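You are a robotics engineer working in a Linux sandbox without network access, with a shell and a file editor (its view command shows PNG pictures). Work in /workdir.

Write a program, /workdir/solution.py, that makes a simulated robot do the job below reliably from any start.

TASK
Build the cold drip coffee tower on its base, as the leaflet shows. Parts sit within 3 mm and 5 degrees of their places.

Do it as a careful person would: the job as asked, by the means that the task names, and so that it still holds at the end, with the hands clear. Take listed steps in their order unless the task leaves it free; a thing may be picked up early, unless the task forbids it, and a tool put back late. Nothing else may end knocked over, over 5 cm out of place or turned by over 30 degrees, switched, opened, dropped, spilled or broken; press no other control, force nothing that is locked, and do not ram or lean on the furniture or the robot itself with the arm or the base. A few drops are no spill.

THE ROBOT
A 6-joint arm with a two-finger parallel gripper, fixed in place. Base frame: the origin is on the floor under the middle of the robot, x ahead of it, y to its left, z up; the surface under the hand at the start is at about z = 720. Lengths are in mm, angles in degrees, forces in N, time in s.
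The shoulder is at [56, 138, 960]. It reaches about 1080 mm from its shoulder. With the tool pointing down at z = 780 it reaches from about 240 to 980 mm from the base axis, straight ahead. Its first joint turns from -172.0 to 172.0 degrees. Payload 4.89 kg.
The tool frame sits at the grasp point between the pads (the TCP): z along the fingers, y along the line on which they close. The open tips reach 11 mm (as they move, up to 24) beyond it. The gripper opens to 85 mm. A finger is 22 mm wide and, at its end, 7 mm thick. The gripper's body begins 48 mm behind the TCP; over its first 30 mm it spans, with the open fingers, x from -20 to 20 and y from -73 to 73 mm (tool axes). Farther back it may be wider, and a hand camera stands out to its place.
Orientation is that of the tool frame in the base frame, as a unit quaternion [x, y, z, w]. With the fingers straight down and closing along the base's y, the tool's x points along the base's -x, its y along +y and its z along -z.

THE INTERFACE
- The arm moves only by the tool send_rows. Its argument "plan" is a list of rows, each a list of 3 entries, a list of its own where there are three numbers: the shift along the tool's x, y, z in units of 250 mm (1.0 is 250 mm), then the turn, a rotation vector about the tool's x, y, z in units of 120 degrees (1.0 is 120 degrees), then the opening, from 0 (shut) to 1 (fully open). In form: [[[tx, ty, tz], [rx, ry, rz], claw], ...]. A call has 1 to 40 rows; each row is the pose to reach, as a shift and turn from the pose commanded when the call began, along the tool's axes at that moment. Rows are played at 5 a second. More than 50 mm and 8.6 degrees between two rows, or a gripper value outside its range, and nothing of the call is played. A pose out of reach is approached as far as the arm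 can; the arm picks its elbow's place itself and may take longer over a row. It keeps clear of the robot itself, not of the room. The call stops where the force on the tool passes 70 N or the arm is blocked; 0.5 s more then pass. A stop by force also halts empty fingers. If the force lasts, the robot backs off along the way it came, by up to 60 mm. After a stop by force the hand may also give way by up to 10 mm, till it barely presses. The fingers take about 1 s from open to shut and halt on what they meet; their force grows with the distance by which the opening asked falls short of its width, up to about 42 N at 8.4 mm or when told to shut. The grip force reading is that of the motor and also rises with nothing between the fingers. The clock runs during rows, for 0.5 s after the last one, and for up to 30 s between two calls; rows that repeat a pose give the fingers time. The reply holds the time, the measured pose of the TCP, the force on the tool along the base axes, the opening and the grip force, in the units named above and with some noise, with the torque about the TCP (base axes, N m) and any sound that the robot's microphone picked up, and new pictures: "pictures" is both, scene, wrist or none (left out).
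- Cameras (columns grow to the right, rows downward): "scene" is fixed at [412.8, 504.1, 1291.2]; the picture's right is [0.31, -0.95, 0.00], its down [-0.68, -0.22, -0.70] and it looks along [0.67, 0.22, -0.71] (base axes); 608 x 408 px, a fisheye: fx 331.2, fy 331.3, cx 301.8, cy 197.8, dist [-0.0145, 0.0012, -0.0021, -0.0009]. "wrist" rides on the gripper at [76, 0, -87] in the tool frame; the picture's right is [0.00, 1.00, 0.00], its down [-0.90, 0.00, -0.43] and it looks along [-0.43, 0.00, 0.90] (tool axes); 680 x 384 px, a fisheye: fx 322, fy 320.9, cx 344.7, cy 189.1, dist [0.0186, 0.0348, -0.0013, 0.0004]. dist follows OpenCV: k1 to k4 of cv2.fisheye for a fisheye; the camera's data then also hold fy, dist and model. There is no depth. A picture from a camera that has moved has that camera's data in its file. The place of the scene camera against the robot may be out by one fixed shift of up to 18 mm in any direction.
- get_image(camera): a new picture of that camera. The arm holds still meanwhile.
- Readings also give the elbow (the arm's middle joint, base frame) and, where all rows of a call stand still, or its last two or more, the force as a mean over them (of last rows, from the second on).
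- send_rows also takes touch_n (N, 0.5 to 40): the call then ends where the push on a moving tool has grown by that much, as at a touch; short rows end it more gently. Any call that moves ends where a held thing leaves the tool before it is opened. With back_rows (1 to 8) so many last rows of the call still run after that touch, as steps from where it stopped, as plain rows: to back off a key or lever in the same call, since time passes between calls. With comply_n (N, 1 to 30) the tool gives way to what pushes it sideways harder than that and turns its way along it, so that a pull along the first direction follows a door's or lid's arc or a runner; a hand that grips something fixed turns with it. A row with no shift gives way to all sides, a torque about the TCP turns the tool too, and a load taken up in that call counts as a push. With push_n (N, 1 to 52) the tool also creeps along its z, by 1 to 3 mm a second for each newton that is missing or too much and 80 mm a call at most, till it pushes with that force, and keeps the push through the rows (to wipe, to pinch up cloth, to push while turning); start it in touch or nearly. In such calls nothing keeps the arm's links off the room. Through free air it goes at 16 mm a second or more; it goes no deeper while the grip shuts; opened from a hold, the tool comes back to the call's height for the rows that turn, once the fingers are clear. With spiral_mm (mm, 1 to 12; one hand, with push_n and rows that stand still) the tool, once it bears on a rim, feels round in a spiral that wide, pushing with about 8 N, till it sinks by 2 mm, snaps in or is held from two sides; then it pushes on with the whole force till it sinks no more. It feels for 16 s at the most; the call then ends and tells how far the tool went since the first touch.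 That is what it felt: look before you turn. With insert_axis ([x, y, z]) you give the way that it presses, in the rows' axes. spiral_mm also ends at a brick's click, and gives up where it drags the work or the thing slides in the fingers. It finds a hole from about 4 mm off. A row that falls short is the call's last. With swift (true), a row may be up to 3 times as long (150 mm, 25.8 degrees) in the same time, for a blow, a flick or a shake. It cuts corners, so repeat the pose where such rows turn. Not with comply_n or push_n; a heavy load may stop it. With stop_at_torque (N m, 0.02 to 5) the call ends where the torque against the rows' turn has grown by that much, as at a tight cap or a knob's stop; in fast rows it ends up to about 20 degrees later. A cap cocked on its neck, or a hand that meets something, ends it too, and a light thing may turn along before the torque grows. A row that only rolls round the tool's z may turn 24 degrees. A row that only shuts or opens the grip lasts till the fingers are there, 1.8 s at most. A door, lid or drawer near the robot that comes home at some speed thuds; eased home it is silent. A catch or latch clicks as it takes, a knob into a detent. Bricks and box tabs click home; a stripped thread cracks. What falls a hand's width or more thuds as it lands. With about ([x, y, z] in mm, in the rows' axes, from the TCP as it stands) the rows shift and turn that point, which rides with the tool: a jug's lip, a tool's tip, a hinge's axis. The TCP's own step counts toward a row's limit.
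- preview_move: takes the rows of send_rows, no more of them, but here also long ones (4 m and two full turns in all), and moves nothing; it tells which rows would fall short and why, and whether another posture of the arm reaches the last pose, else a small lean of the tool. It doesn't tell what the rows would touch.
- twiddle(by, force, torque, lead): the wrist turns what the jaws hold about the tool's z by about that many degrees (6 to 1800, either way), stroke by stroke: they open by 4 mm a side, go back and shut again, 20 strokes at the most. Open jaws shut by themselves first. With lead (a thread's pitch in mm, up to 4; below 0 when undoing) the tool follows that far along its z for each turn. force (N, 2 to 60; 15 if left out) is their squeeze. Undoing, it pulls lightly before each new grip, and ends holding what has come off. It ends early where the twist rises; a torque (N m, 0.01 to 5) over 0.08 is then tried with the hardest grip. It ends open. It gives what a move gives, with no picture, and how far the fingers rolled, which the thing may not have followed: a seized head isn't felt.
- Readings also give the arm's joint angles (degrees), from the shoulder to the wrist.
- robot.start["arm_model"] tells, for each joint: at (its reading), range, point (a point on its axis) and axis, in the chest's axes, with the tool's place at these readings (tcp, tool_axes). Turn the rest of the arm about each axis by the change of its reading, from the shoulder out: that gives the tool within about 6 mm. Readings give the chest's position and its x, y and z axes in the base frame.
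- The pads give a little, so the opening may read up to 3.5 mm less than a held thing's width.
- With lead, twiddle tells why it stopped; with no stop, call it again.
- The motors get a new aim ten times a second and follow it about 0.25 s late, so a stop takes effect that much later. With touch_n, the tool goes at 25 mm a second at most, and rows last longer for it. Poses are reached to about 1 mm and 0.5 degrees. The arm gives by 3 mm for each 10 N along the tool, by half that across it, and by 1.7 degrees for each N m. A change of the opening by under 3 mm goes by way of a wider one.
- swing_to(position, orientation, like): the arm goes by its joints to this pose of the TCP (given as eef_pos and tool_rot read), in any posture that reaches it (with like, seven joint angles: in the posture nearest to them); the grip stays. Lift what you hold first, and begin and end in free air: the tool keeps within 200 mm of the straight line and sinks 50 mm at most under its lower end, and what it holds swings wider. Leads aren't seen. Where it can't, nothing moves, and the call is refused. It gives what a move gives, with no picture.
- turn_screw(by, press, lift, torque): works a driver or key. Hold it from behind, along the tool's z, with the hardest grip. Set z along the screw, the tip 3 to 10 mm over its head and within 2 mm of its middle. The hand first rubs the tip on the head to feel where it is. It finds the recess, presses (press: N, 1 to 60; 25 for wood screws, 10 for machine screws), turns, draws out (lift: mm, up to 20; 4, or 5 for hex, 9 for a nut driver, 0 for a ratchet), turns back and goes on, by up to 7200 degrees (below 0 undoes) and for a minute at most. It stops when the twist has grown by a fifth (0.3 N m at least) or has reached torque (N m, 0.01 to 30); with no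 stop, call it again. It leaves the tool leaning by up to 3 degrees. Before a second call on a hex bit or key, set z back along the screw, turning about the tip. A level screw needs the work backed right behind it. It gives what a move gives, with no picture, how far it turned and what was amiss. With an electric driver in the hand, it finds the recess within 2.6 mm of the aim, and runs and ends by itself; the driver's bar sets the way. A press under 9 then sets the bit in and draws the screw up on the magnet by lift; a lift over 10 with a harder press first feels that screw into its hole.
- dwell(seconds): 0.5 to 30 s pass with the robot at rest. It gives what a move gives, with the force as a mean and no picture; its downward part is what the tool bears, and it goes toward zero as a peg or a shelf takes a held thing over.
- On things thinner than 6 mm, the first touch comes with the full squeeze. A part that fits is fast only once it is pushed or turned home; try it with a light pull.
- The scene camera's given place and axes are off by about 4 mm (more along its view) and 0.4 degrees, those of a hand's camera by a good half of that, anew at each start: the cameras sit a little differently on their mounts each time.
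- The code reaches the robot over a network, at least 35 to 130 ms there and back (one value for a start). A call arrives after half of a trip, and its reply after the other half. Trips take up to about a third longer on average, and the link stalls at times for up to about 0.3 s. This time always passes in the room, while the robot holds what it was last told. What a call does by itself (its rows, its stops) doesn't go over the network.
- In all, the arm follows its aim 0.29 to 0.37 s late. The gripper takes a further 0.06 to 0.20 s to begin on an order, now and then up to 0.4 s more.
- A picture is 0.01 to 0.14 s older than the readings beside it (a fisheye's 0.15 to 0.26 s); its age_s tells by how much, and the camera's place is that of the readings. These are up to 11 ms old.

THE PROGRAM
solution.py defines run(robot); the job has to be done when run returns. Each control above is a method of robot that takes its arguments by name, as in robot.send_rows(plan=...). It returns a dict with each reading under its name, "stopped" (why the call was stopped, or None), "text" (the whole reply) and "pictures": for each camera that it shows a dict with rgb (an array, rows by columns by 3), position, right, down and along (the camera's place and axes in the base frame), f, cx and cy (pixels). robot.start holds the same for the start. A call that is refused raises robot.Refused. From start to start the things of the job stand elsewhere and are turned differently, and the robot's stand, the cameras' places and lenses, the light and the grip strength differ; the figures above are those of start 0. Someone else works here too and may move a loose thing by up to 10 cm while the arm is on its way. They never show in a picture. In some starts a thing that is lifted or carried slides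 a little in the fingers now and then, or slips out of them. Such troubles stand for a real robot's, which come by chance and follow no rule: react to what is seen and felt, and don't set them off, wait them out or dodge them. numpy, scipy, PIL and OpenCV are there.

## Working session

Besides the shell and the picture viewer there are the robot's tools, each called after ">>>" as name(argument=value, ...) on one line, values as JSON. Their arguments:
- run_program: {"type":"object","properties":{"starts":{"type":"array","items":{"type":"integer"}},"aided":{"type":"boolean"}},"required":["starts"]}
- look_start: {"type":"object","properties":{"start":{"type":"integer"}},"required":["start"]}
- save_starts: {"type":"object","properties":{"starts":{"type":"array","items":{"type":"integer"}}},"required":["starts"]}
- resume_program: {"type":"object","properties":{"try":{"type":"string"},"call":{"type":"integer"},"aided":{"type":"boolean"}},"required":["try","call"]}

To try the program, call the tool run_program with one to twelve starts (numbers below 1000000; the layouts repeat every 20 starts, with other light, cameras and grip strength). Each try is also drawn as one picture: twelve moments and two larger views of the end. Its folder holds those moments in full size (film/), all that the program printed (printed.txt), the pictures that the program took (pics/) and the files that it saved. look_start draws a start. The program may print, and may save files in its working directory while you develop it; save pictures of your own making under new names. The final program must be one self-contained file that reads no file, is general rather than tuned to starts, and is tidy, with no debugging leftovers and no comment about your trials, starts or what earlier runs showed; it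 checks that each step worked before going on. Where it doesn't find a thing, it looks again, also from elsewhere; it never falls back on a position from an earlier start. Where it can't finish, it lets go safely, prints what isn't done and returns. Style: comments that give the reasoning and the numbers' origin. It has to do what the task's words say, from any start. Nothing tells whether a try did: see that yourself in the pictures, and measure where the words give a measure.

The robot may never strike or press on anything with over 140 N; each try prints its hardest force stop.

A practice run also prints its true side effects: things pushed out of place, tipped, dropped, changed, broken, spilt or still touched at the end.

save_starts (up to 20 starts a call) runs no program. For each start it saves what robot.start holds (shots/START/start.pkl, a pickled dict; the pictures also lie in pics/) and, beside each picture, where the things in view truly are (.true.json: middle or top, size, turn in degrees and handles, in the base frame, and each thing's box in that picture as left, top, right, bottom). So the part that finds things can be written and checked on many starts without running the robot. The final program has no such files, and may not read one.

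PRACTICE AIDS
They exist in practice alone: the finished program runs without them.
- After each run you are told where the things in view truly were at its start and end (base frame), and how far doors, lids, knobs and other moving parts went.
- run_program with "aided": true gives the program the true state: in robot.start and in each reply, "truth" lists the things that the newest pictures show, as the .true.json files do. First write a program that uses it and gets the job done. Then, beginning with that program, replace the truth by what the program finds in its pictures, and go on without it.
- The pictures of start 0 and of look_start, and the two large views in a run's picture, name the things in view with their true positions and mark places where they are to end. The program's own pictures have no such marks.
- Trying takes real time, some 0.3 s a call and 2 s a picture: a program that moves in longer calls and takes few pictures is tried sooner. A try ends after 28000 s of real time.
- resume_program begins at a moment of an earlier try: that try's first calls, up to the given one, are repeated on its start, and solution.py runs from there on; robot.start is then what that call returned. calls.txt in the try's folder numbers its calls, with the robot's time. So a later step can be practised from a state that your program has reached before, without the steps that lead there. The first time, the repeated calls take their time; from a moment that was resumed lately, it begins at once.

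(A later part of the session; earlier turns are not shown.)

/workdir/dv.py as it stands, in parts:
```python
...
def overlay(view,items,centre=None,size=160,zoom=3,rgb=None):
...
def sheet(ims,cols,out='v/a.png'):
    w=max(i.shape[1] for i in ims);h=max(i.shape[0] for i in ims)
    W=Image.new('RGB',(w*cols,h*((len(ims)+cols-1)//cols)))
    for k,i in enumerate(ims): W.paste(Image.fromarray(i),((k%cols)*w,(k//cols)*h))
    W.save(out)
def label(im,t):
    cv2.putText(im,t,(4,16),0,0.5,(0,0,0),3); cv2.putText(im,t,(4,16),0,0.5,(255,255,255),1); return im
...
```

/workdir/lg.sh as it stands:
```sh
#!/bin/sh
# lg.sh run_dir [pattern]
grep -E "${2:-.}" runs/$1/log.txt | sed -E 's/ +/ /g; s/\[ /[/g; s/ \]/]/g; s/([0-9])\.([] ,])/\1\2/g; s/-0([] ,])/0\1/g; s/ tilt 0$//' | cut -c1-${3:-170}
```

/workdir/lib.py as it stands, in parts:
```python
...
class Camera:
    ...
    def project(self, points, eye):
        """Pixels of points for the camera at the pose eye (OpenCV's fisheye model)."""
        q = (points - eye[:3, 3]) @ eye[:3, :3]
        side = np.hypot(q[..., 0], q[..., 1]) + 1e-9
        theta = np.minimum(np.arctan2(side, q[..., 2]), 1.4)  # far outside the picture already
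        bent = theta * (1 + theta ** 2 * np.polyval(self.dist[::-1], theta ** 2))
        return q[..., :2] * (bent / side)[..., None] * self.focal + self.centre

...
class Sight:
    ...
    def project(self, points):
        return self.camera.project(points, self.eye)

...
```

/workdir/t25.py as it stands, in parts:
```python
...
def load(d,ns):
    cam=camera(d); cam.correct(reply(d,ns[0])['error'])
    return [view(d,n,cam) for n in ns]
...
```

>>> run_program(starts=[85,88,89,90,91,92,93,94], aided=true)

```text
start 85: the program ran to its end; ended at 1342 s after 640 calls; force stops 0; side effects: none; picture: runs/018_start85/film.png
truly, at the start (base frame, mm): tower base middle [633.0, 156.0, 737.0], turned -39.0 degrees; pale post middle [400.0, 296.0, 786.0], turned -45.0 degrees; pale post middle [474.0, 296.0, 786.0], turned -45.0 degrees; pale post middle [474.0, 369.0, 786.0], turned -45.0 degrees; pale post middle [547.0, 369.0, 786.0], turned -45.0 degrees; holed deck middle [672.0, 348.0, 737.0], turned -51.0 degrees; dark post middle [437.0, 259.0, 786.0], turned -45.0 degrees; dark post middle [437.0, 332.0, 786.0], turned -45.0 degrees; dark post middle [511.0, 332.0, 786.0], turned -45.0 degrees; dark post middle [511.0, 406.0, 786.0], turned -45.0 degrees; holed deck middle [771.0, 227.0, 737.0], turned -51.0 degrees; catch glass middle [779.0, 43.0, 753.0], turned -97.0 degrees; cork ring middle [593.0, -19.0, 727.0], turned 114.0 degrees; coffee chamber middle [476.0, 193.0, 758.0], turned -42.0 degrees; drip spreader middle [499.0, 115.0, 740.0], turned 60.0 degrees; water reservoir middle [632.0, -112.0, 757.0], turned 113.0 degrees
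truly, at the end (base frame, mm): tower base middle [633.0, 156.0, 737.0], turned -39.0 degrees; pale post middle [647.0, 93.0, 797.0], turned -45.0 degrees; pale post middle [569.0, 156.0, 797.0], turned -45.0 degrees; holed deck middle [633.0, 155.0, 834.0], turned -39.0 degrees; dark post middle [569.0, 156.0, 895.0], turned -61.0 degrees; dark post middle [647.0, 94.0, 895.0], turned -75.0 degrees; dark post middle [698.0, 155.0, 895.0], turned -60.0 degrees; holed deck middle [634.0, 155.0, 944.0], turned 141.0 degrees; catch glass middle [633.0, 155.0, 767.0], turned -96.0 degrees; cork ring middle [633.0, 155.0, 801.0], turned 128.0 degrees; coffee chamber middle [633.0, 156.0, 863.0], turned -42.0 degrees; drip spreader middle [633.0, 155.0, 894.0], turned 60.0 degrees; water reservoir middle [634.0, 155.0, 974.0], turned 143.0 degrees; drip valve middle [633.0, 156.0, 966.0], turned -23.0 degrees; walnut lid middle [634.0, 155.0, 1019.0], turned 168.0 degrees; shelf rest middle [722.0, 288.0, 726.0], turned -51.0 degrees
deck: it slipped out of the fingers; trying again
reservoir: it slipped out of the fingers; trying again
valve: it slipped out of the fingers; trying again
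lid: it slipped out of the fingers; trying again
The tower is built.

start 88: the program ran to its end; ended at 1258 s after 611 calls; force stops 0; side effects: none; picture: runs/018_start88/film.png
truly, at the start (base frame, mm): tower base middle [420.0, 309.0, 737.0], turned -51.0 degrees; pale post middle [227.0, 390.0, 786.0], turned -29.0 degrees; pale post middle [298.0, 410.0, 786.0], turned -29.0 degrees; pale post middle [278.0, 481.0, 786.0], turned -29.0 degrees; pale post middle [349.0, 501.0, 786.0], turned -29.0 degrees; holed deck middle [511.0, 451.0, 737.0], turned -45.0 degrees; dark post middle [272.0, 365.0, 786.0], turned -29.0 degrees; dark post middle [252.0, 436.0, 786.0], turned -29.0 degrees; dark post middle [323.0, 455.0, 786.0], turned -29.0 degrees; dark post middle [303.0, 526.0, 786.0], turned -29.0 degrees; holed deck middle [621.0, 341.0, 737.0], turned -45.0 degrees; catch glass middle [530.0, 215.0, 753.0], turned 77.0 degrees; cork ring middle [651.0, 168.0, 727.0], turned -98.0 degrees; coffee chamber middle [319.0, 146.0, 758.0], turned 116.0 degrees; drip spreader middle [253.0, 263.0, 740.0], turned 147.0 degrees; water reservoir middle [490.0, 102.0, 757.0], turned -120.0 degrees
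truly, at the end (base frame, mm): tower base middle [420.0, 309.0, 737.0], turned -51.0 degrees; pale post middle [420.0, 245.0, 797.0], turned -45.0 degrees; pale post middle [357.0, 324.0, 797.0], turned -15.0 degrees; pale post middle [419.0, 374.0, 797.0], turned -15.0 degrees; holed deck middle [420.0, 311.0, 834.0], turned 129.0 degrees; dark post middle [419.0, 373.0, 895.0], turned -45.0 degrees; dark post middle [420.0, 245.0, 895.0], turned -60.0 degrees; dark post middle [482.0, 296.0, 895.0], turned -59.0 degrees; dark post middle [357.0, 323.0, 895.0], turned -45.0 degrees; holed deck middle [420.0, 309.0, 944.0], turned -51.0 degrees; catch glass middle [419.0, 309.0, 767.0], turned 92.0 degrees; coffee chamber middle [420.0, 310.0, 863.0], turned -124.0 degrees; drip spreader middle [419.0, 310.0, 894.0], turned 148.0 degrees; water reservoir middle [420.0, 309.0, 974.0], turned -92.0 degrees; drip valve middle [420.0, 309.0, 966.0], turned -72.0 degrees; walnut lid middle [420.0, 309.0, 1019.0], turned -4.0 degrees
reservoir: it slipped out of the fingers; trying again
valve: it slipped out of the fingers; trying again
lid: it slipped out of the fingers; trying again
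The tower is built.

start 89: the program ran to its end; ended at 1950 s after 899 calls; force stops 0; side effects: none; picture: runs/018_start89/film.png
truly, at the start (base frame, mm): tower base middle [577.0, 294.0, 737.0], turned 43.0 degrees; pale post middle [339.0, 460.0, 786.0], turned -42.0 degrees; pale post middle [412.0, 464.0, 786.0], turned -42.0 degrees; pale post middle [408.0, 537.0, 786.0], turned -42.0 degrees; pale post middle [482.0, 541.0, 786.0], turned -42.0 degrees; holed deck middle [617.0, 486.0, 737.0], turned -45.0 degrees; dark post middle [377.0, 425.0, 786.0], turned -42.0 degrees; dark post middle [373.0, 499.0, 786.0], turned -42.0 degrees; dark post middle [447.0, 502.0, 786.0], turned -42.0 degrees; dark post middle [443.0, 576.0, 786.0], turned -42.0 degrees; holed deck middle [727.0, 376.0, 737.0], turned -45.0 degrees; catch glass middle [595.0, 47.0, 753.0], turned -17.0 degrees; cork ring middle [710.0, 113.0, 727.0], turned -25.0 degrees; coffee chamber middle [411.0, 212.0, 758.0], turned 87.0 degrees; drip spreader middle [423.0, 362.0, 740.0], turned 170.0 degrees; water reservoir middle [683.0, 218.0, 757.0], turned 53.0 degrees
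truly, at the end (base frame, mm): tower base middle [577.0, 294.0, 737.0], turned 43.0 degrees; pale post middle [513.0, 290.0, 797.0], turned -30.0 degrees; pale post middle [568.0, 231.0, 797.0], turned -30.0 degrees; holed deck middle [577.0, 295.0, 834.0], turned -137.0 degrees; dark post middle [568.0, 231.0, 895.0], turned -75.0 degrees; dark post middle [512.0, 290.0, 895.0], turned -75.0 degrees; holed deck middle [577.0, 294.0, 944.0], turned 43.0 degrees; catch glass middle [578.0, 296.0, 767.0], turned 13.0 degrees; coffee chamber middle [577.0, 294.0, 863.0], turned 87.0 degrees; water reservoir middle [577.0, 294.0, 974.0], turned -161.0 degrees; drip valve middle [326.0, 502.0, 732.0], turned 82.0 degrees; pump head middle [256.0, 525.0, 732.0], turned -45.0 degrees; pump head middle [316.0, 585.0, 732.0], turned -45.0 degrees; screw collar middle [202.0, 576.0, 729.0], turned -45.0 degrees; screw collar middle [262.0, 636.0, 729.0], turned -45.0 degrees; peg board middle [429.0, 521.0, 736.0], turned -42.0 degrees
cork ring: it slipped out of the fingers; trying again
cork ring: the fingers met something; trying again
cork ring: the fingers met something; trying again
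cork ring: the fingers met something; trying again
cork ring: the fingers met something; trying again
drip spreader: it slipped out of the fingers; trying again
reservoir: it is not where it was; trying again
reservoir: it slipped out of the fingers; trying again
valve: the fingers met something; trying again
valve: the fingers met something; trying again
valve: the fingers met something; trying again
valve: the fingers met something; trying again
valve: the fingers met something; trying again
valve: the fingers met something; trying again
valve: the fingers met something; trying again
valve: the fingers met something; trying again
valve: the fingers met something; trying again
valve: the fingers met something; trying again
valve: the fingers met something; trying again
valve: the fingers met something; trying again
valve: the fingers met something; trying again
valve: the fingers met something; trying again
valve: the fingers met something; trying again
valve: the fingers met something; trying again
valve: the fingers met something; trying again
valve: the fingers met something; trying again
valve: the fingers met something; trying again
valve: the fingers met something; trying again
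valve: the fingers met something; trying again
valve: the fingers met something; trying again
valve: the fingers met something; trying again
valve: the fingers met something; trying again
valve: the fingers met something; trying again
Stopped: the valve could not be fitted. Not fitted: valve, lid.

start 90: the program ran to its end; ended at 1603 s after 798 calls; force stops 0; side effects: none; picture: runs/018_start90/film.png
truly, at the start (base frame, mm): tower base middle [464.0, 304.0, 737.0], turned -45.0 degrees; pale post middle [247.0, 475.0, 786.0], turned -45.0 degrees; pale post middle [320.0, 475.0, 786.0], turned -45.0 degrees; pale post middle [320.0, 548.0, 786.0], turned -45.0 degrees; pale post middle [394.0, 548.0, 786.0], turned -45.0 degrees; holed deck middle [590.0, 422.0, 737.0], turned -45.0 degrees; dark post middle [283.0, 438.0, 786.0], turned -45.0 degrees; dark post middle [283.0, 511.0, 786.0], turned -45.0 degrees; dark post middle [357.0, 511.0, 786.0], turned -45.0 degrees; dark post middle [357.0, 585.0, 786.0], turned -45.0 degrees; holed deck middle [700.0, 312.0, 737.0], turned -45.0 degrees; catch glass middle [600.0, 251.0, 753.0], turned 95.0 degrees; cork ring middle [584.0, 41.0, 727.0], turned 36.0 degrees; coffee chamber middle [282.0, 294.0, 758.0], turned 23.0 degrees; drip spreader middle [395.0, 457.0, 740.0], turned -147.0 degrees; water reservoir middle [448.0, 103.0, 757.0], turned 123.0 degrees
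truly, at the end (base frame, mm): tower base middle [464.0, 304.0, 737.0], turned -45.0 degrees; pale post middle [471.0, 240.0, 797.0], turned -120.0 degrees; pale post middle [457.0, 367.0, 797.0], turned -105.0 degrees; pale post middle [400.0, 311.0, 797.0], turned -105.0 degrees; holed deck middle [464.0, 303.0, 834.0], turned -45.0 degrees; dark post middle [471.0, 240.0, 895.0], turned -75.0 degrees; dark post middle [400.0, 311.0, 895.0], turned -75.0 degrees; dark post middle [528.0, 296.0, 895.0], turned -75.0 degrees; dark post middle [457.0, 368.0, 895.0], turned -60.0 degrees; holed deck middle [465.0, 304.0, 944.0], turned 135.0 degrees; catch glass middle [463.0, 304.0, 767.0], turned 95.0 degrees; coffee chamber middle [464.0, 304.0, 863.0], turned 8.0 degrees; drip spreader middle [462.0, 303.0, 894.0], turned 159.0 degrees; water reservoir middle [465.0, 304.0, 974.0], turned 143.0 degrees; drip valve middle [465.0, 304.0, 966.0], turned 100.0 degrees; walnut lid middle [465.0, 304.0, 1019.0], turned -122.0 degrees
cork ring: it slipped out of the fingers; trying again
drip spreader: it slipped out of the fingers; trying again
deck: it slipped out of the fingers; trying again
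reservoir: it slipped out of the fingers; trying again
valve: the fingers met something; trying again
valve: the fingers met something; trying again
valve: the fingers met something; trying again
valve: the fingers met something; trying again
valve: the fingers met something; trying again
valve: the fingers met something; trying again
valve: the fingers met something; trying again
valve: the fingers met something; trying again
lid: it slipped out of the fingers; trying again
The tower is built.

start 91: the program ran to its end; ended at 1367 s after 707 calls; force stops 0; side effects: none; picture: runs/018_start91/film.png
truly, at the start (base frame, mm): tower base middle [627.0, 356.0, 737.0], turned -40.0 degrees; pale post middle [377.0, 550.0, 786.0], turned -58.0 degrees; pale post middle [449.0, 533.0, 786.0], turned -58.0 degrees; pale post middle [466.0, 605.0, 786.0], turned -58.0 degrees; pale post middle [537.0, 588.0, 786.0], turned -58.0 degrees; holed deck middle [675.0, 543.0, 737.0], turned -41.0 degrees; dark post middle [405.0, 506.0, 786.0], turned -58.0 degrees; dark post middle [421.0, 578.0, 786.0], turned -58.0 degrees; dark post middle [493.0, 561.0, 786.0], turned -58.0 degrees; dark post middle [510.0, 632.0, 786.0], turned -58.0 degrees; holed deck middle [793.0, 441.0, 737.0], turned -41.0 degrees; catch glass middle [694.0, 118.0, 753.0], turned -165.0 degrees; cork ring middle [477.0, 279.0, 727.0], turned -39.0 degrees; coffee chamber middle [376.0, 387.0, 758.0], turned -72.0 degrees; drip spreader middle [490.0, 411.0, 740.0], turned -28.0 degrees; water reservoir middle [540.0, 137.0, 757.0], turned 163.0 degrees
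truly, at the end (base frame, mm): tower base middle [627.0, 356.0, 737.0], turned -40.0 degrees; pale post middle [639.0, 293.0, 797.0], turned -120.0 degrees; pale post middle [614.0, 418.0, 797.0], turned -105.0 degrees; pale post middle [563.0, 357.0, 797.0], turned -106.0 degrees; holed deck middle [627.0, 356.0, 834.0], turned -41.0 degrees; dark post middle [639.0, 293.0, 895.0], turned -90.0 degrees; dark post middle [562.0, 357.0, 895.0], turned -75.0 degrees; dark post middle [691.0, 353.0, 895.0], turned -88.0 degrees; dark post middle [614.0, 419.0, 895.0], turned -75.0 degrees; holed deck middle [627.0, 355.0, 944.0], turned -40.0 degrees; catch glass middle [626.0, 356.0, 767.0], turned -150.0 degrees; coffee chamber middle [628.0, 356.0, 863.0], turned -87.0 degrees; drip spreader middle [628.0, 355.0, 894.0], turned -26.0 degrees; water reservoir middle [627.0, 355.0, 974.0], turned 179.0 degrees; drip valve middle [627.0, 355.0, 966.0], turned 94.0 degrees; walnut lid middle [627.0, 354.0, 1019.0], turned 153.0 degrees
cork ring: it slipped out of the fingers; trying again
drip spreader: it slipped out of the fingers; trying again
reservoir: it slipped out of the fingers; trying again
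lid: it slipped out of the fingers; trying again
The tower is built.

start 92: the program ran to its end; ended at 1309 s after 651 calls; force stops 23, the hardest at 142 N; side effects: none; picture: runs/018_start92/film.png
truly, at the start (base frame, mm): tower base middle [518.0, 76.0, 737.0], turned 47.0 degrees; pale post middle [442.0, 387.0, 786.0], turned -57.0 degrees; pale post middle [514.0, 372.0, 786.0], turned -57.0 degrees; pale post middle [529.0, 444.0, 786.0], turned -57.0 degrees; pale post middle [601.0, 430.0, 786.0], turned -57.0 degrees; holed deck middle [723.0, 380.0, 737.0], turned -45.0 degrees; dark post middle [471.0, 344.0, 786.0], turned -57.0 degrees; dark post middle [485.0, 416.0, 786.0], turned -57.0 degrees; dark post middle [557.0, 401.0, 786.0], turned -57.0 degrees; dark post middle [572.0, 473.0, 786.0], turned -57.0 degrees; holed deck middle [833.0, 270.0, 737.0], turned -45.0 degrees; catch glass middle [742.0, 111.0, 753.0], turned 1.0 degrees; cork ring middle [722.0, -65.0, 727.0], turned -29.0 degrees; coffee chamber middle [396.0, 228.0, 758.0], turned 112.0 degrees; drip spreader middle [561.0, 245.0, 740.0], turned -60.0 degrees; water reservoir middle [678.0, 204.0, 757.0], turned -58.0 degrees
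truly, at the end (base frame, mm): tower base middle [518.0, 76.0, 737.0], turned 47.0 degrees; pale post middle [454.0, 67.0, 797.0], turned -59.0 degrees; pale post middle [523.0, 140.0, 797.0], turned -50.0 degrees; pale post middle [581.0, 85.0, 797.0], turned -47.0 degrees; holed deck middle [524.0, 84.0, 945.0], turned -134.0 degrees; dark post middle [526.0, 144.0, 896.0], turned -83.0 degrees; dark post middle [509.0, 10.0, 896.0], turned -92.0 degrees; dark post middle [451.0, 65.0, 896.0], turned -92.0 degrees; dark post middle [584.0, 89.0, 896.0], turned -103.0 degrees; holed deck middle [518.0, 75.0, 834.0], turned -134.0 degrees; catch glass middle [517.0, 76.0, 767.0], turned 2.0 degrees; coffee chamber middle [518.0, 76.0, 863.0], turned 101.0 degrees; drip spreader middle [518.0, 77.0, 894.0], turned -73.0 degrees; water reservoir middle [717.0, 310.0, 751.0], turned -133.0 degrees; drip valve middle [634.0, 342.0, 729.0], turned -141.0 degrees; walnut lid middle [832.0, 49.0, 734.0], turned 178.0 degrees
voir: the arm did not get there (stopped in row 13: the force on the tool passed its limit at 81 N (the readings are from after the stop); the commanded pose is now the measured one); trying again
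reservoir: the arm did not get there (stopped in row 13: the force on the tool passed its limit at 135 N (the readings are from after the stop); the commanded pose is now the measured one); trying again
reservoir: the arm did not get there (stopped in row 12: the force on the tool passed its limit at 82 N (the readings are from after the stop); the commanded pose is now the measured one); trying again
reservoir: the arm did not get there (stopped in row 13: the force on the tool passed its limit at 70 N (the readings are from after the stop); the commanded pose is now the measured one); trying again
reservoir: the arm did not get there (stopped in row 12: the force on the tool passed its limit at 70 N (the readings are from after the stop); the commanded pose is now the measured one); trying again
reservoir: the arm did not get there (stopped in row 13: the force on the tool passed its limit at 80 N (the readings are from after the stop); the commanded pose is now the measured one); trying again
reservoir: the arm did not get there (stopped in row 13: the force on the tool passed its limit at 70 N (the readings are from after the stop); the commanded pose is now the measured one); trying again
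reservoir: the arm did not get there (stopped in row 12: the force on the tool passed its limit at 70 N (the readings are from after the stop); the commanded pose is now the measured one); trying again
reservoir: the arm did not get there (stopped in row 12: the force on the tool passed its limit at 70 N (the readings are from after the stop); the commanded pose is now the measured one); trying again
reservoir: the arm did not get there (stopped in row 13: the force on the tool passed its limit at 70 N (the readings are from after the stop); the commanded pose is now the measured one); trying again
reservoir: the arm did not get there (stopped in row 12: the force on the tool passed its limit at 142 N (the readings are from after the stop); the commanded pose is now the measured one); trying again
reservoir: the arm did not get there (stopped in row 12: the force on the tool passed its limit at 77 N (the readings are from after the stop); the commanded pose is now the measured one); trying again
Stopped: the reservoir could not be fitted. Not fitted: reservoir, valve, lid.

start 93: the program ran to its end; ended at 1759 s after 989 calls; force stops 0; side effects: none; picture: runs/018_start93/film.png
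truly, at the start (base frame, mm): tower base middle [489.0, 274.0, 737.0], turned -47.0 degrees; pale post middle [185.0, 371.0, 786.0], turned -60.0 degrees; pale post middle [256.0, 352.0, 786.0], turned -60.0 degrees; pale post middle [275.0, 423.0, 786.0], turned -60.0 degrees; pale post middle [346.0, 404.0, 786.0], turned -60.0 degrees; holed deck middle [546.0, 416.0, 737.0], turned -45.0 degrees; dark post middle [211.0, 326.0, 786.0], turned -60.0 degrees; dark post middle [230.0, 397.0, 786.0], turned -60.0 degrees; dark post middle [301.0, 378.0, 786.0], turned -60.0 degrees; dark post middle [320.0, 449.0, 786.0], turned -60.0 degrees; holed deck middle [656.0, 305.0, 737.0], turned -45.0 degrees; catch glass middle [483.0, 76.0, 753.0], turned 164.0 degrees; cork ring middle [558.0, 29.0, 727.0], turned -136.0 degrees; coffee chamber middle [375.0, 220.0, 758.0], turned 126.0 degrees; drip spreader middle [424.0, 137.0, 740.0], turned 14.0 degrees; water reservoir middle [733.0, 208.0, 757.0], turned -158.0 degrees
truly, at the end (base frame, mm): tower base middle [489.0, 274.0, 737.0], turned -47.0 degrees; pale post middle [494.0, 210.0, 797.0], turned -120.0 degrees; pale post middle [425.0, 283.0, 797.0], turned -120.0 degrees; pale post middle [484.0, 338.0, 797.0], turned -120.0 degrees; pale post middle [552.0, 264.0, 797.0], turned -129.0 degrees; holed deck middle [488.0, 275.0, 834.0], turned -47.0 degrees; dark post middle [493.0, 210.0, 896.0], turned 0.0 degrees; dark post middle [425.0, 282.0, 896.0], turned -90.0 degrees; dark post middle [484.0, 338.0, 895.0], turned -75.0 degrees; dark post middle [552.0, 264.0, 895.0], turned -89.0 degrees; holed deck middle [489.0, 273.0, 944.0], turned 133.0 degrees; catch glass middle [489.0, 275.0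, 767.0], turned -166.0 degrees; coffee chamber middle [489.0, 274.0, 863.0], turned 126.0 degrees; water reservoir middle [488.0, 274.0, 974.0], turned 163.0 degrees; drip valve middle [488.0, 273.0, 967.0], turned 115.0 degrees; walnut lid middle [658.0, 121.0, 734.0], turned -19.0 degrees
drip spreader: it slipped out of the fingers; trying again
deck: it slipped out of the fingers; trying again
reservoir: it slipped out of the fingers; trying again
valve: it slipped out of the fingers; trying again
lid: it slipped out of the fingers; trying again
lid: the fingers met something; trying again
lid: the fingers met something; trying again
lid: the fingers met something; trying again
lid: the fingers met something; trying again
lid: the fingers met something; trying again
lid: the fingers met something; trying again
lid: the fingers met something; trying again
lid: the fingers met something; trying again
lid: the fingers met something; trying again
lid: the fingers met something; trying again
lid: the fingers met something; trying again
lid: the fingers met something; trying again
lid: the fingers met something; trying again
lid: the fingers met something; trying again
lid: the fingers met something; trying again
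lid: the fingers met something; trying again
lid: the fingers met something; trying again
lid: the fingers met something; trying again
lid: the fingers met something; trying again
lid: the fingers met something; trying again
lid: the fingers met something; trying again
lid: the fingers met something; trying again
lid: the fingers met something; trying again
Stopped: the lid could not be fitted. Not fitted: lid.

start 94: the program ran to its end; ended at 1539 s after 709 calls; force stops 0; side effects: none; picture: runs/018_start94/film.png
truly, at the start (base frame, mm): tower base middle [685.0, 314.0, 737.0], turned 9.0 degrees; pale post middle [478.0, 492.0, 786.0], turned -42.0 degrees; pale post middle [552.0, 496.0, 786.0], turned -42.0 degrees; pale post middle [548.0, 570.0, 786.0], turned -42.0 degrees; pale post middle [621.0, 574.0, 786.0], turned -42.0 degrees; holed deck middle [723.0, 522.0, 737.0], turned -45.0 degrees; dark post middle [517.0, 457.0, 786.0], turned -42.0 degrees; dark post middle [513.0, 531.0, 786.0], turned -42.0 degrees; dark post middle [586.0, 535.0, 786.0], turned -42.0 degrees; dark post middle [582.0, 608.0, 786.0], turned -42.0 degrees; holed deck middle [833.0, 412.0, 737.0], turned -45.0 degrees; catch glass middle [896.0, 256.0, 753.0], turned 170.0 degrees; cork ring middle [628.0, 50.0, 727.0], turned -60.0 degrees; coffee chamber middle [406.0, 407.0, 758.0], turned -57.0 degrees; drip spreader middle [482.0, 351.0, 740.0], turned -166.0 degrees; water reservoir middle [793.0, 208.0, 757.0], turned 115.0 degrees
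truly, at the end (base frame, mm): tower base middle [685.0, 314.0, 737.0], turned 9.0 degrees; pale post middle [629.0, 346.0, 797.0], turned -30.0 degrees; pale post middle [641.0, 267.0, 797.0], turned -30.0 degrees; pale post middle [728.0, 361.0, 797.0], turned -30.0 degrees; holed deck middle [684.0, 314.0, 834.0], turned -171.0 degrees; dark post middle [641.0, 267.0, 895.0], turned -60.0 degrees; dark post middle [740.0, 282.0, 895.0], turned -60.0 degrees; dark post middle [728.0, 362.0, 895.0], turned -60.0 degrees; dark post middle [629.0, 346.0, 895.0], turned -60.0 degrees; holed deck middle [684.0, 314.0, 944.0], turned 9.0 degrees; coffee chamber middle [684.0, 315.0, 863.0], turned -71.0 degrees; water reservoir middle [684.0, 315.0, 974.0], turned 131.0 degrees; drip valve middle [684.0, 315.0, 966.0], turned -85.0 degrees; walnut lid middle [685.0, 314.0, 1019.0], turned -119.0 degrees; shelf rest middle [778.0, 467.0, 726.0], turned -45.0 degrees
deck: it slipped out of the fingers; trying again
reservoir: it slipped out of the fingers; trying again
valve: it slipped out of the fingers; trying again
lid: it slipped out of the fingers; trying again
The tower is built.
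```

```bash
cd /workdir; ./lg.sh 018_start89 . 175 | grep -v PRINT | awk '/STEP 15/{f=1} f' | head -22; echo; ./lg.sh 018_start90 . 175 | grep -v PRINT | awk '/STEP 15/{f=1} f' | grep -E 'take|grip|SETB|put|down' | head -24
```

```text
[639 v157] STEP 15 valve t 1325.00
[649 v160] guesses None [(0.52, [325.0, 502.0, 732.0]), (0.33, [327.0, 507.0, 740.0]), (0.22, [374.0, 526.0, 740.0])] TRUE 
[659 v163] spot valve 0.52 [289.3 506.7 725.4] tilt 80.57 
[659 v163] take valve [289.3 506.7 725.4] yaw,pitch [-7.5 0] open 25.40 room 13.50
[663 v164] spot valve 0.65 [290.2 506.5 724.6] tilt 78.89 
[665 v165] fit valve 1 0.66 moved [-0.1 0.3 0] [0 0 -0.3] 
[665 v165] fit valve 2 0.69 moved [0 -0.1 0] [0 0 0.1] 
[668 v165] SETBACK valve the fingers met something
[669 v165] take valve [290.1 506.7 724.7] yaw,pitch [-7.6 0] open 25.40 room 14.23
[672 v166] spot valve 0.50 [290.6 509.4 724.9] tilt 79.56 
[675 v167] follow valve k0.45 m0.64 [0 -1.5 0 0 -0.5 2.4] kept [0 0.1 0 0 -0.1 0.3]
[675 v167] fit valve 1 0.64 moved [-0.5 -2.5 -0.2] [-0.1 -0.5 2.4] 
[675 v167] fit valve 2 0.68 moved [0 -0.1 0] [0 0 0] 
[679 v167] MISS 3.44
[680 v167] SETBACK valve the fingers met something
[681 v167] take valve [290 506.8 724.8] yaw,pitch [-7.7 0] open 25.40 room 14.20
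[684 v168] spot valve 0.60 [289.9 507.5 725.3] tilt 80.24 
[686 v169] fit valve 1 0.65 moved [0 -0.8 -0.1] [0 -0.3 0.8] 
[686 v169] fit valve 2 0.68 moved [0 -0.1 -0.1] [0 -0.1 0] 
[689 v169] SETBACK valve the fingers met something
[690 v169] take valve [289.8 506.6 725.1] yaw,pitch [-7.7 0] open 25.40 room 14.02
[693 v170] spot valve 0.65 [289.9 506.6 725.1] tilt 79.83 

[587 v140] take valve [496.4 647.5 729.7] yaw,pitch [18.2 0] open 17.40 room 1.90
[591 v141] take valve [496.5 646.6 725.2] yaw,pitch [17.9 0] open 25.40 room 0.85
[599 v143] SETBACK valve the fingers met something
[600 v143] take valve [496.4 646.8 725.4] yaw,pitch [18.4 0] open 17.40 room 1.28
[608 v145] SETBACK valve the fingers met something
[609 v145] take valve [496.3 646.8 725.3] yaw,pitch [18.3 0] open 17.40 room 1.38
[618 v147] SETBACK valve the fingers met something
[619 v147] take valve [496.4 646.9 725.4] yaw,pitch [18.3 0] open 17.40 room 1.35
[629 v149] SETBACK valve the fingers met something
[630 v149] take valve [496.4 646.6 725.3] yaw,pitch [18.5 0] open 25.40 room 0.77
[638 v151] SETBACK valve the fingers met something
[639 v151] take valve [496.4 646.8 725.5] yaw,pitch [18.4 0] open 17.40 room 1.29
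[649 v153] SETBACK valve the fingers met something
[650 v153] take valve [496.3 646.7 725.4] yaw,pitch [18.4 0] open 17.40 room 1.36
[660 v155] SETBACK valve the fingers met something
[661 v155] take valve [496.5 646.6 725.6] yaw,pitch [18.3 0] open 17.40 room 1.12
[669 v157] SETBACK valve the fingers met something
[670 v157] take valve [496.3 646.6 725.4] yaw,pitch [18.2 0] open 25.40 room 0.81
[679 v159] grip 9.70 41.40 miss [0.8 0.1 1.9] F [0.5, 0.4, 1.3]
[680 v159] put 42.00 [-26.8 -12.5]
[685 v160] down 3 [0 0] short -0.11 at [-0.9 0.4] F [0.2, -0.4, -0.4] True
[688 v160] take valve [222.3 320.2 731.1] yaw,pitch [153.2 45] open 30.50 room 30.67
[692 v161] take valve [220.3 319.9 728.9] yaw,pitch [152.9 45] open 30.50 room 33.97
[700 v163] grip 14.90 41.40 miss [-0.1 -1.1 -0.5] F [0.2, 0.3, -0.2]
```

```bash
cd /workdir; ./lg.sh 018_start92 . 200 | grep -v PRINT | awk '/STEP 14/{f=1} f' | head -32; echo;  ./lg.sh 018_start93 . 175 | grep -v PRINT | awk '/STEP 16/{f=1} f' | head -24
```

```text
[487 v110] STEP 14 reservoir t 905.40
[487 v110] take reservoir [678.5 203.8 720] yaw,pitch [0 0] open 78 room 28.03
[490 v111] spot reservoir 0.69 [678.2 203.7 720] tilt 0.00 ERR [0.2 -0.3 0]
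[492 v112] fit reservoir 1 0.01 moved [0.8 -0.8 0] [0 0 0] ERR [29 81.9 0]
[493 v112] take reservoir [678.2 203.7 720] yaw,pitch [0 0] open 78 room 27.98
[496 v113] spot reservoir 0.69 [649.7 121 720] tilt 0.00 ERR [-0.3 0 0]
[496 v113] take reservoir [649.7 121 720] yaw,pitch [-105 0] open 78 room 12.77
[500 v114] spot reservoir 0.70 [649.8 121.2 720] tilt 0.00 ERR [-0.2 0.2 0]
[502 v115] fit reservoir 1 0.68 moved [-0.2 0.2 0] [0 0 0] ERR [-0.5 0.4 0]
[502 v115] fit reservoir 2 0.70 moved [0.1 -0.1 0] [0 0 0] ERR [-0.4 0.3 0]
[505 v115] grip 61.70 28.60 miss [1.1 0.8 -1.6] F [0.1, 0.2, -0.1]
[506 v115] put 36.74 [0 0]
[509 v115] INJECT reservoir [648.9 122.4 1015.3] 76.00
[509 v115] SETBACK reservoir it slipped out of the fingers
[519 v118] guesses None [(0.43, [827.0, 46.0, 759.0]), (0.39, [840.0, 231.0, 759.0]), (0.34, [547.0, 111.0, 752.0])] TRUE [717.0, 310.0, 751.0] tilt 90 yaw -133.0
[529 v121] spot reservoir 0.16 [857.1 76.4 751.2] tilt 91.12 ERR [115.4 -261.2 -0.5] tilt 90
[539 v124] spot reservoir 0.29 [882.1 280.2 751.1] tilt 90.36 ERR [137.8 -54.8 -0.2] tilt 90
[549 v127] spot reservoir 0.55 [497.7 100 751.5] tilt 92.38 ERR [-193.9 -183.1 -1] tilt 90
[549 v127] take reservoir [497.7 100 751.5] yaw,pitch [-133.3 -35] open 78 room 4.81
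[552 v127] STOP stopped in row 26: the force on the tool passed its limit at 70 N (the readings are from after the stop); the commanded pose is now the measured one
[552 v127] SETBACK reservoir the arm did not get there (stopped in row 26: the force on the tool passed its limit at 70 N (the readings are from after the stop); the commanded pose is now the measured
[554 v127] take reservoir [497.7 100 751.5] yaw,pitch [-133.3 -35] open 78 room 4.81
[556 v127] STOP stopped in row 12: the force on the tool passed its limit at 70 N (the readings are from after the stop); the commanded pose is now the measured one
[556 v127] SETBACK reservoir the arm did not get there (stopped in row 12: the force on the tool passed its limit at 70 N (the readings are from after the stop); the commanded pose is now the measured
[558 v127] take reservoir [497.7 100 751.5] yaw,pitch [-133.3 -35] open 78 room 4.81
[560 v127] STOP stopped in row 12: the force on the tool passed its limit at 126 N (the readings are from after the stop); the commanded pose is now the measured one
[560 v127] SETBACK reservoir the arm did not get there (stopped in row 12: the force on the tool passed its limit at 126 N (the readings are from after the stop); the commanded pose is now the measure
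[562 v127] take reservoir [497.7 100 751.5] yaw,pitch [-133.3 -35] open 78 room 4.81
[564 v127] STOP stopped in row 13: the force on the tool passed its limit at 141 N (the readings are from after the stop); the commanded pose is now the measured one
[564 v127] SETBACK reservoir the arm did not get there (stopped in row 13: the force on the tool passed its limit at 141 N (the readings are from after the stop); the commanded pose is now the measure
[566 v127] take reservoir [497.7 100 751.5] yaw,pitch [-133.3 -35] open 78 room 4.81
[568 v127] STOP stopped in row 12: the force on the tool passed its limit at 79 N (the readings are from after the stop); the commanded pose is now the measured one

[730 v163] STEP 16 lid t 1402.10
[730 v163] take lid [609.1 119.3 720] yaw,pitch [0 0] open 34 room 17.27
[733 v164] spot lid 0.73 [609.1 119.5 720] tilt 0.00 
[735 v165] fit lid 1 0.76 moved [0 0.4 0] [0 0 0] 
[735 v165] fit lid 2 0.79 moved [-0.1 -0.1 0] [0 0 0] 
[738 v165] grip 18.00 21.50 miss [0.7 0.8 0.3] F [0.2, 0.1, -0.6]
[739 v165] put 17.58 [15 0]
[742 v165] INJECT lid [603.3 146.5 925.1] 31.50
[742 v165] SETBACK lid it slipped out of the fingers
[752 v168] guesses None [(0.55, [649.0, 121.0, 733.0]), (0.22, [672.0, 113.0, 733.0]), (0.21, [802.0, 6.0, 733.0])] TRUE 
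[762 v171] spot lid 0.49 [647.8 120 720] tilt 0.00 
[762 v171] take lid [647.8 120 720] yaw,pitch [0 0] open 34 room 17.27
[765 v172] spot lid 0.51 [667.6 120.9 720] tilt 0.00 
[765 v172] take lid [667.6 120.9 720] yaw,pitch [0 0] open 34 room 17.27
[768 v173] spot lid 0.49 [666.1 121.4 720] tilt 0.00 
[770 v174] follow lid k0.24 m0.54 [3.4 0 0 0 0 0] kept [0.6 0.7 0 0 0 0]
[770 v174] fit lid 1 0.54 moved [3.4 0 0] [0 0 0] 
[770 v174] fit lid 2 0.49 moved [-0.1 0 0] [0 0 0] 
[773 v174] SETBACK lid the fingers met something
[774 v174] take lid [669.5 121.4 720] yaw,pitch [0 0] open 34 room 17.27
[777 v175] spot lid 0.48 [665.9 120.9 720] tilt 0.00 
[779 v176] follow lid k0.16 m0.53 [3.5 0.6 0 0 0 0] kept [0.4 0.4 0 0 0 0]
[779 v176] fit lid 1 0.53 moved [3.5 0.6 0] [0 0 0] 
[779 v176] fit lid 2 0.48 moved [-0.2 0 0] [0 0 0] 
```

```bash
cd /workdir; ./lg.sh 018_start89 . 175 | grep -v PRINT | awk '/STEP 1 /{f=1} /STEP 2 /{f=0} f' | grep -E 'INJ|spot|SETB|grip' ; cat > t47.py <<'E'
from t28 import *
import sys
ims=[]
for a in sys.argv[1:]:
    d,n,x,y,z=a.split(':'); d='runs/'+d; v=load(d,[int(n)])[0]
    ims.append(label(overlay(v,[],centre=v.project(np.array([float(x),float(y),float(z)])),size=150,zoom=2.6),d[-2:]+' '+n))
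sheet(ims,4)
E
python3 t47.py 018_start93:169:658:121:734 018_start93:170:658:121:734 018_start93:171:658:121:734 018_start93:174:658:121:734 018_start92:125:523:127:751 018_start92:126:523:127:751 018_start92:127:523:127:751 018_start92:116:717:310:751; sed -n 140,184p src/b_parts.py
```

```text
[91 v25] spot cork ring 0.74 [710.6 113 720] tilt 0.00 ERR [0.6 0 0.4]
[97 v26] grip 58.10 26.90 miss [0.7 0.2 -0.2] F [0.3, 1.2, -0.5]
[101 v26] INJECT cork ring [669.9 236.9 867.2] 73.20
[101 v26] SETBACK cork ring it slipped out of the fingers
[121 v32] spot cork ring 0.85 [692.6 175.8 720] tilt 0.00 ERR [0.6 -0.2 0.4]
[124 v33] spot cork ring 0.81 [692.6 175.6 720] tilt 0.00 ERR [0.6 -0.4 0.4]
[129 v34] SETBACK cork ring the fingers met something
[133 v35] spot cork ring 0.79 [692.4 175.8 720] tilt 0.00 ERR [0.4 -0.2 0.4]
[138 v36] SETBACK cork ring the fingers met something
[142 v37] spot cork ring 0.79 [695.9 175.8 720] tilt 0.00 ERR [0.9 -0.2 0.4]
[147 v38] SETBACK cork ring the fingers met something
[151 v39] spot cork ring 0.80 [697.4 175.6 720] tilt 0.00 ERR [0.4 -0.4 0.4]
[156 v40] SETBACK cork ring the fingers met something
[160 v41] spot cork ring 0.82 [700.6 175.2 720] tilt 0.00 ERR [0.6 -0.8 0.4]
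[165 v42] grip 58.30 27.50 miss [-0.7 -1.1 0] F [0.0, 0.4, 0.8]
        return self.shape.hides(apply(local, eye), apply(local, points), 1.5)


# The kit's sizes, measured in close wrist pictures and by touch.
CORNERS = [(50, 40), (-50, 40), (-50, -40), (50, -40)]  # pins of the base, holes of a deck
BASE_TOP, RECESS_FLOOR, RACK_TOP, RAIL_TOP = 21, 14, 10, 12
RACK_SLOTS = [(x, y) for y in (-105.5, -53.5, -1.5, 50.5) for x in (-26, 26)]
RACK_SOCKET = (0, 104.5)

BASE = Shape('base').board((73.8, 63.85), 0, BASE_TOP).fill(0, 19, half=(75, 65)).ring(29.7, BASE_TOP - 0.3)
DECK = Shape('deck').board((62.5, 52.5), 0, 10).ring(17.4, 10)
for corner in CORNERS:
    BASE.pin(BASE_TOP, 35, *corner)
    DECK.ring(4.65, 10, *corner)
GLASS = (Shape('catch glass', clear=True).rod(28.5, 0, 66)
         .ring(28.4, 65.6).ring(25.9, 66).ring(25.6, 5.3).ring(28.2, 0.3))
GLASS_FLOOR = Shape('floor of the catch glass').ring(25.6, 5.3)
CORK = Shape('cork ring').rod(29.3, 7, 14.7).fill(0, 7, 25).ring(29.3, 14.7).ring(11, 14.7).ring(29.4, 7)
CHAMBER = (Shape('coffee chamber', clear=True).rod(26, 14, 76).rod(16.4, 0, 13.9).ring(16.2, 0.2)
           .ring(26.1, 75.5).ring(23.35, 76).ring(22.65, 49.2).ring(26, 15))
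SPREADER = Shape('drip spreader').fill(0, 3, 21.8).rod(4.8, 3, 39.2).ring(21.8, 3).ring(4.2, 39.2).ring(4.75, 3)
RESERVOIR = (Shape('reservoir', clear=True).rod(31, 12.5, 74).rod(16.4, 0, 12.4).ring(16.2, 0.2)
             .ring(30.8, 74).ring(28.3, 74).ring(28, 17).ring(30.85, 13.7).ring(5.55, 17))
LID = (Shape('lid').fill(0, 6.2, 27.3).fill(6.2, 10.1, 32).rod(9, 10.1, 26.5)
       .ring(32, 6.2).ring(32, 10.1).ring(8.6, 26.5))
VALVE = (Shape('valve', marks=((black, 68), (brassy, 18)))
         .rod(4.7, 8, 25).rod(9.8, 25, 27.5).rod(2.25, 27.5, 61).rod(7.3, 61, 74)
         .fill(0, 8, 2).ring(9.75, 25).ring(9.6, 27.5).ring(7, 61).ring(7.1, 74))
PALE_POST = Shape('pale post', marks=((golden, 105),)).rod(8.3, 0, 88).ring(8.3, 0).ring(8.3, 88).pin(88, 112)
DARK_POST = Shape('dark post', marks=((golden, 107),)).rod(8.3, 0, 100).ring(8.3, 0).ring(8.3, 100).pin(100, 113)
SOCKET = Shape('valve socket').rod(13.5, RACK_TOP, 33).ring(13.5, 33).ring(5.8, 33)
RACK = Shape('rack').board((45, 127), 0, RACK_TOP)
FULL_RACK = Shape('rack of posts').board((45, 127), 0, RACK_TOP).ring(13.5, 33, *RACK_SOCKET).ring(5.8, 33, *RACK_SOCKET)
for slot in RACK_SLOTS:  # pale and dark posts alike, to find the rack by
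    FULL_RACK.rod(8.3, RACK_TOP, 104, *slot).ring(8.3, RACK_TOP, *slot).pin(110, 122, *slot).ring(3.9, 120, *slot)
    RACK.fill(RACK_TOP, 24, 4, x=slot[0], y=slot[1])
RAILS = Shape('rails').fill(0, RAIL_TOP, half=(135, 4), y=25).fill(0, RAIL_TOP, half=(135, 4), y=-25)
# Our leaflet, the next kit's to its left, and the window sill in the gap; z runs up the sheets.
LEAFLETS = (Shape('leaflets', clear=True).fill(0, 320, half=(210, 40), y=40)
            .fill(0, 320, half=(215, 40), x=-615, y=40).fill(0, 320, half=(100, 10), x=-305, y=80)
            .line((-210, 0, 1), (210, 0, 1), 14).line((-210, 0, 0), (-210, 0, 280), 11).line((210, 0, 0), (210, 0, 280), 11))
PUMP = (Shape('pump head', marks=((black, 24),))  # of the next kit, which stands beside the rack
        .rod(12.5, 0, 25).ring(12.5, 24).fill(0, 25, half=(13, 3), x=25)
        .line((13, 3, 21), (35, 3, 21), 8).line((13, -3, 21), (35, -3, 21), 8))
TOWER = Shape('tower').fill(0, 232, half=(62.5, 52.5)).fill(232, 290, 31)  # as it will stand
```

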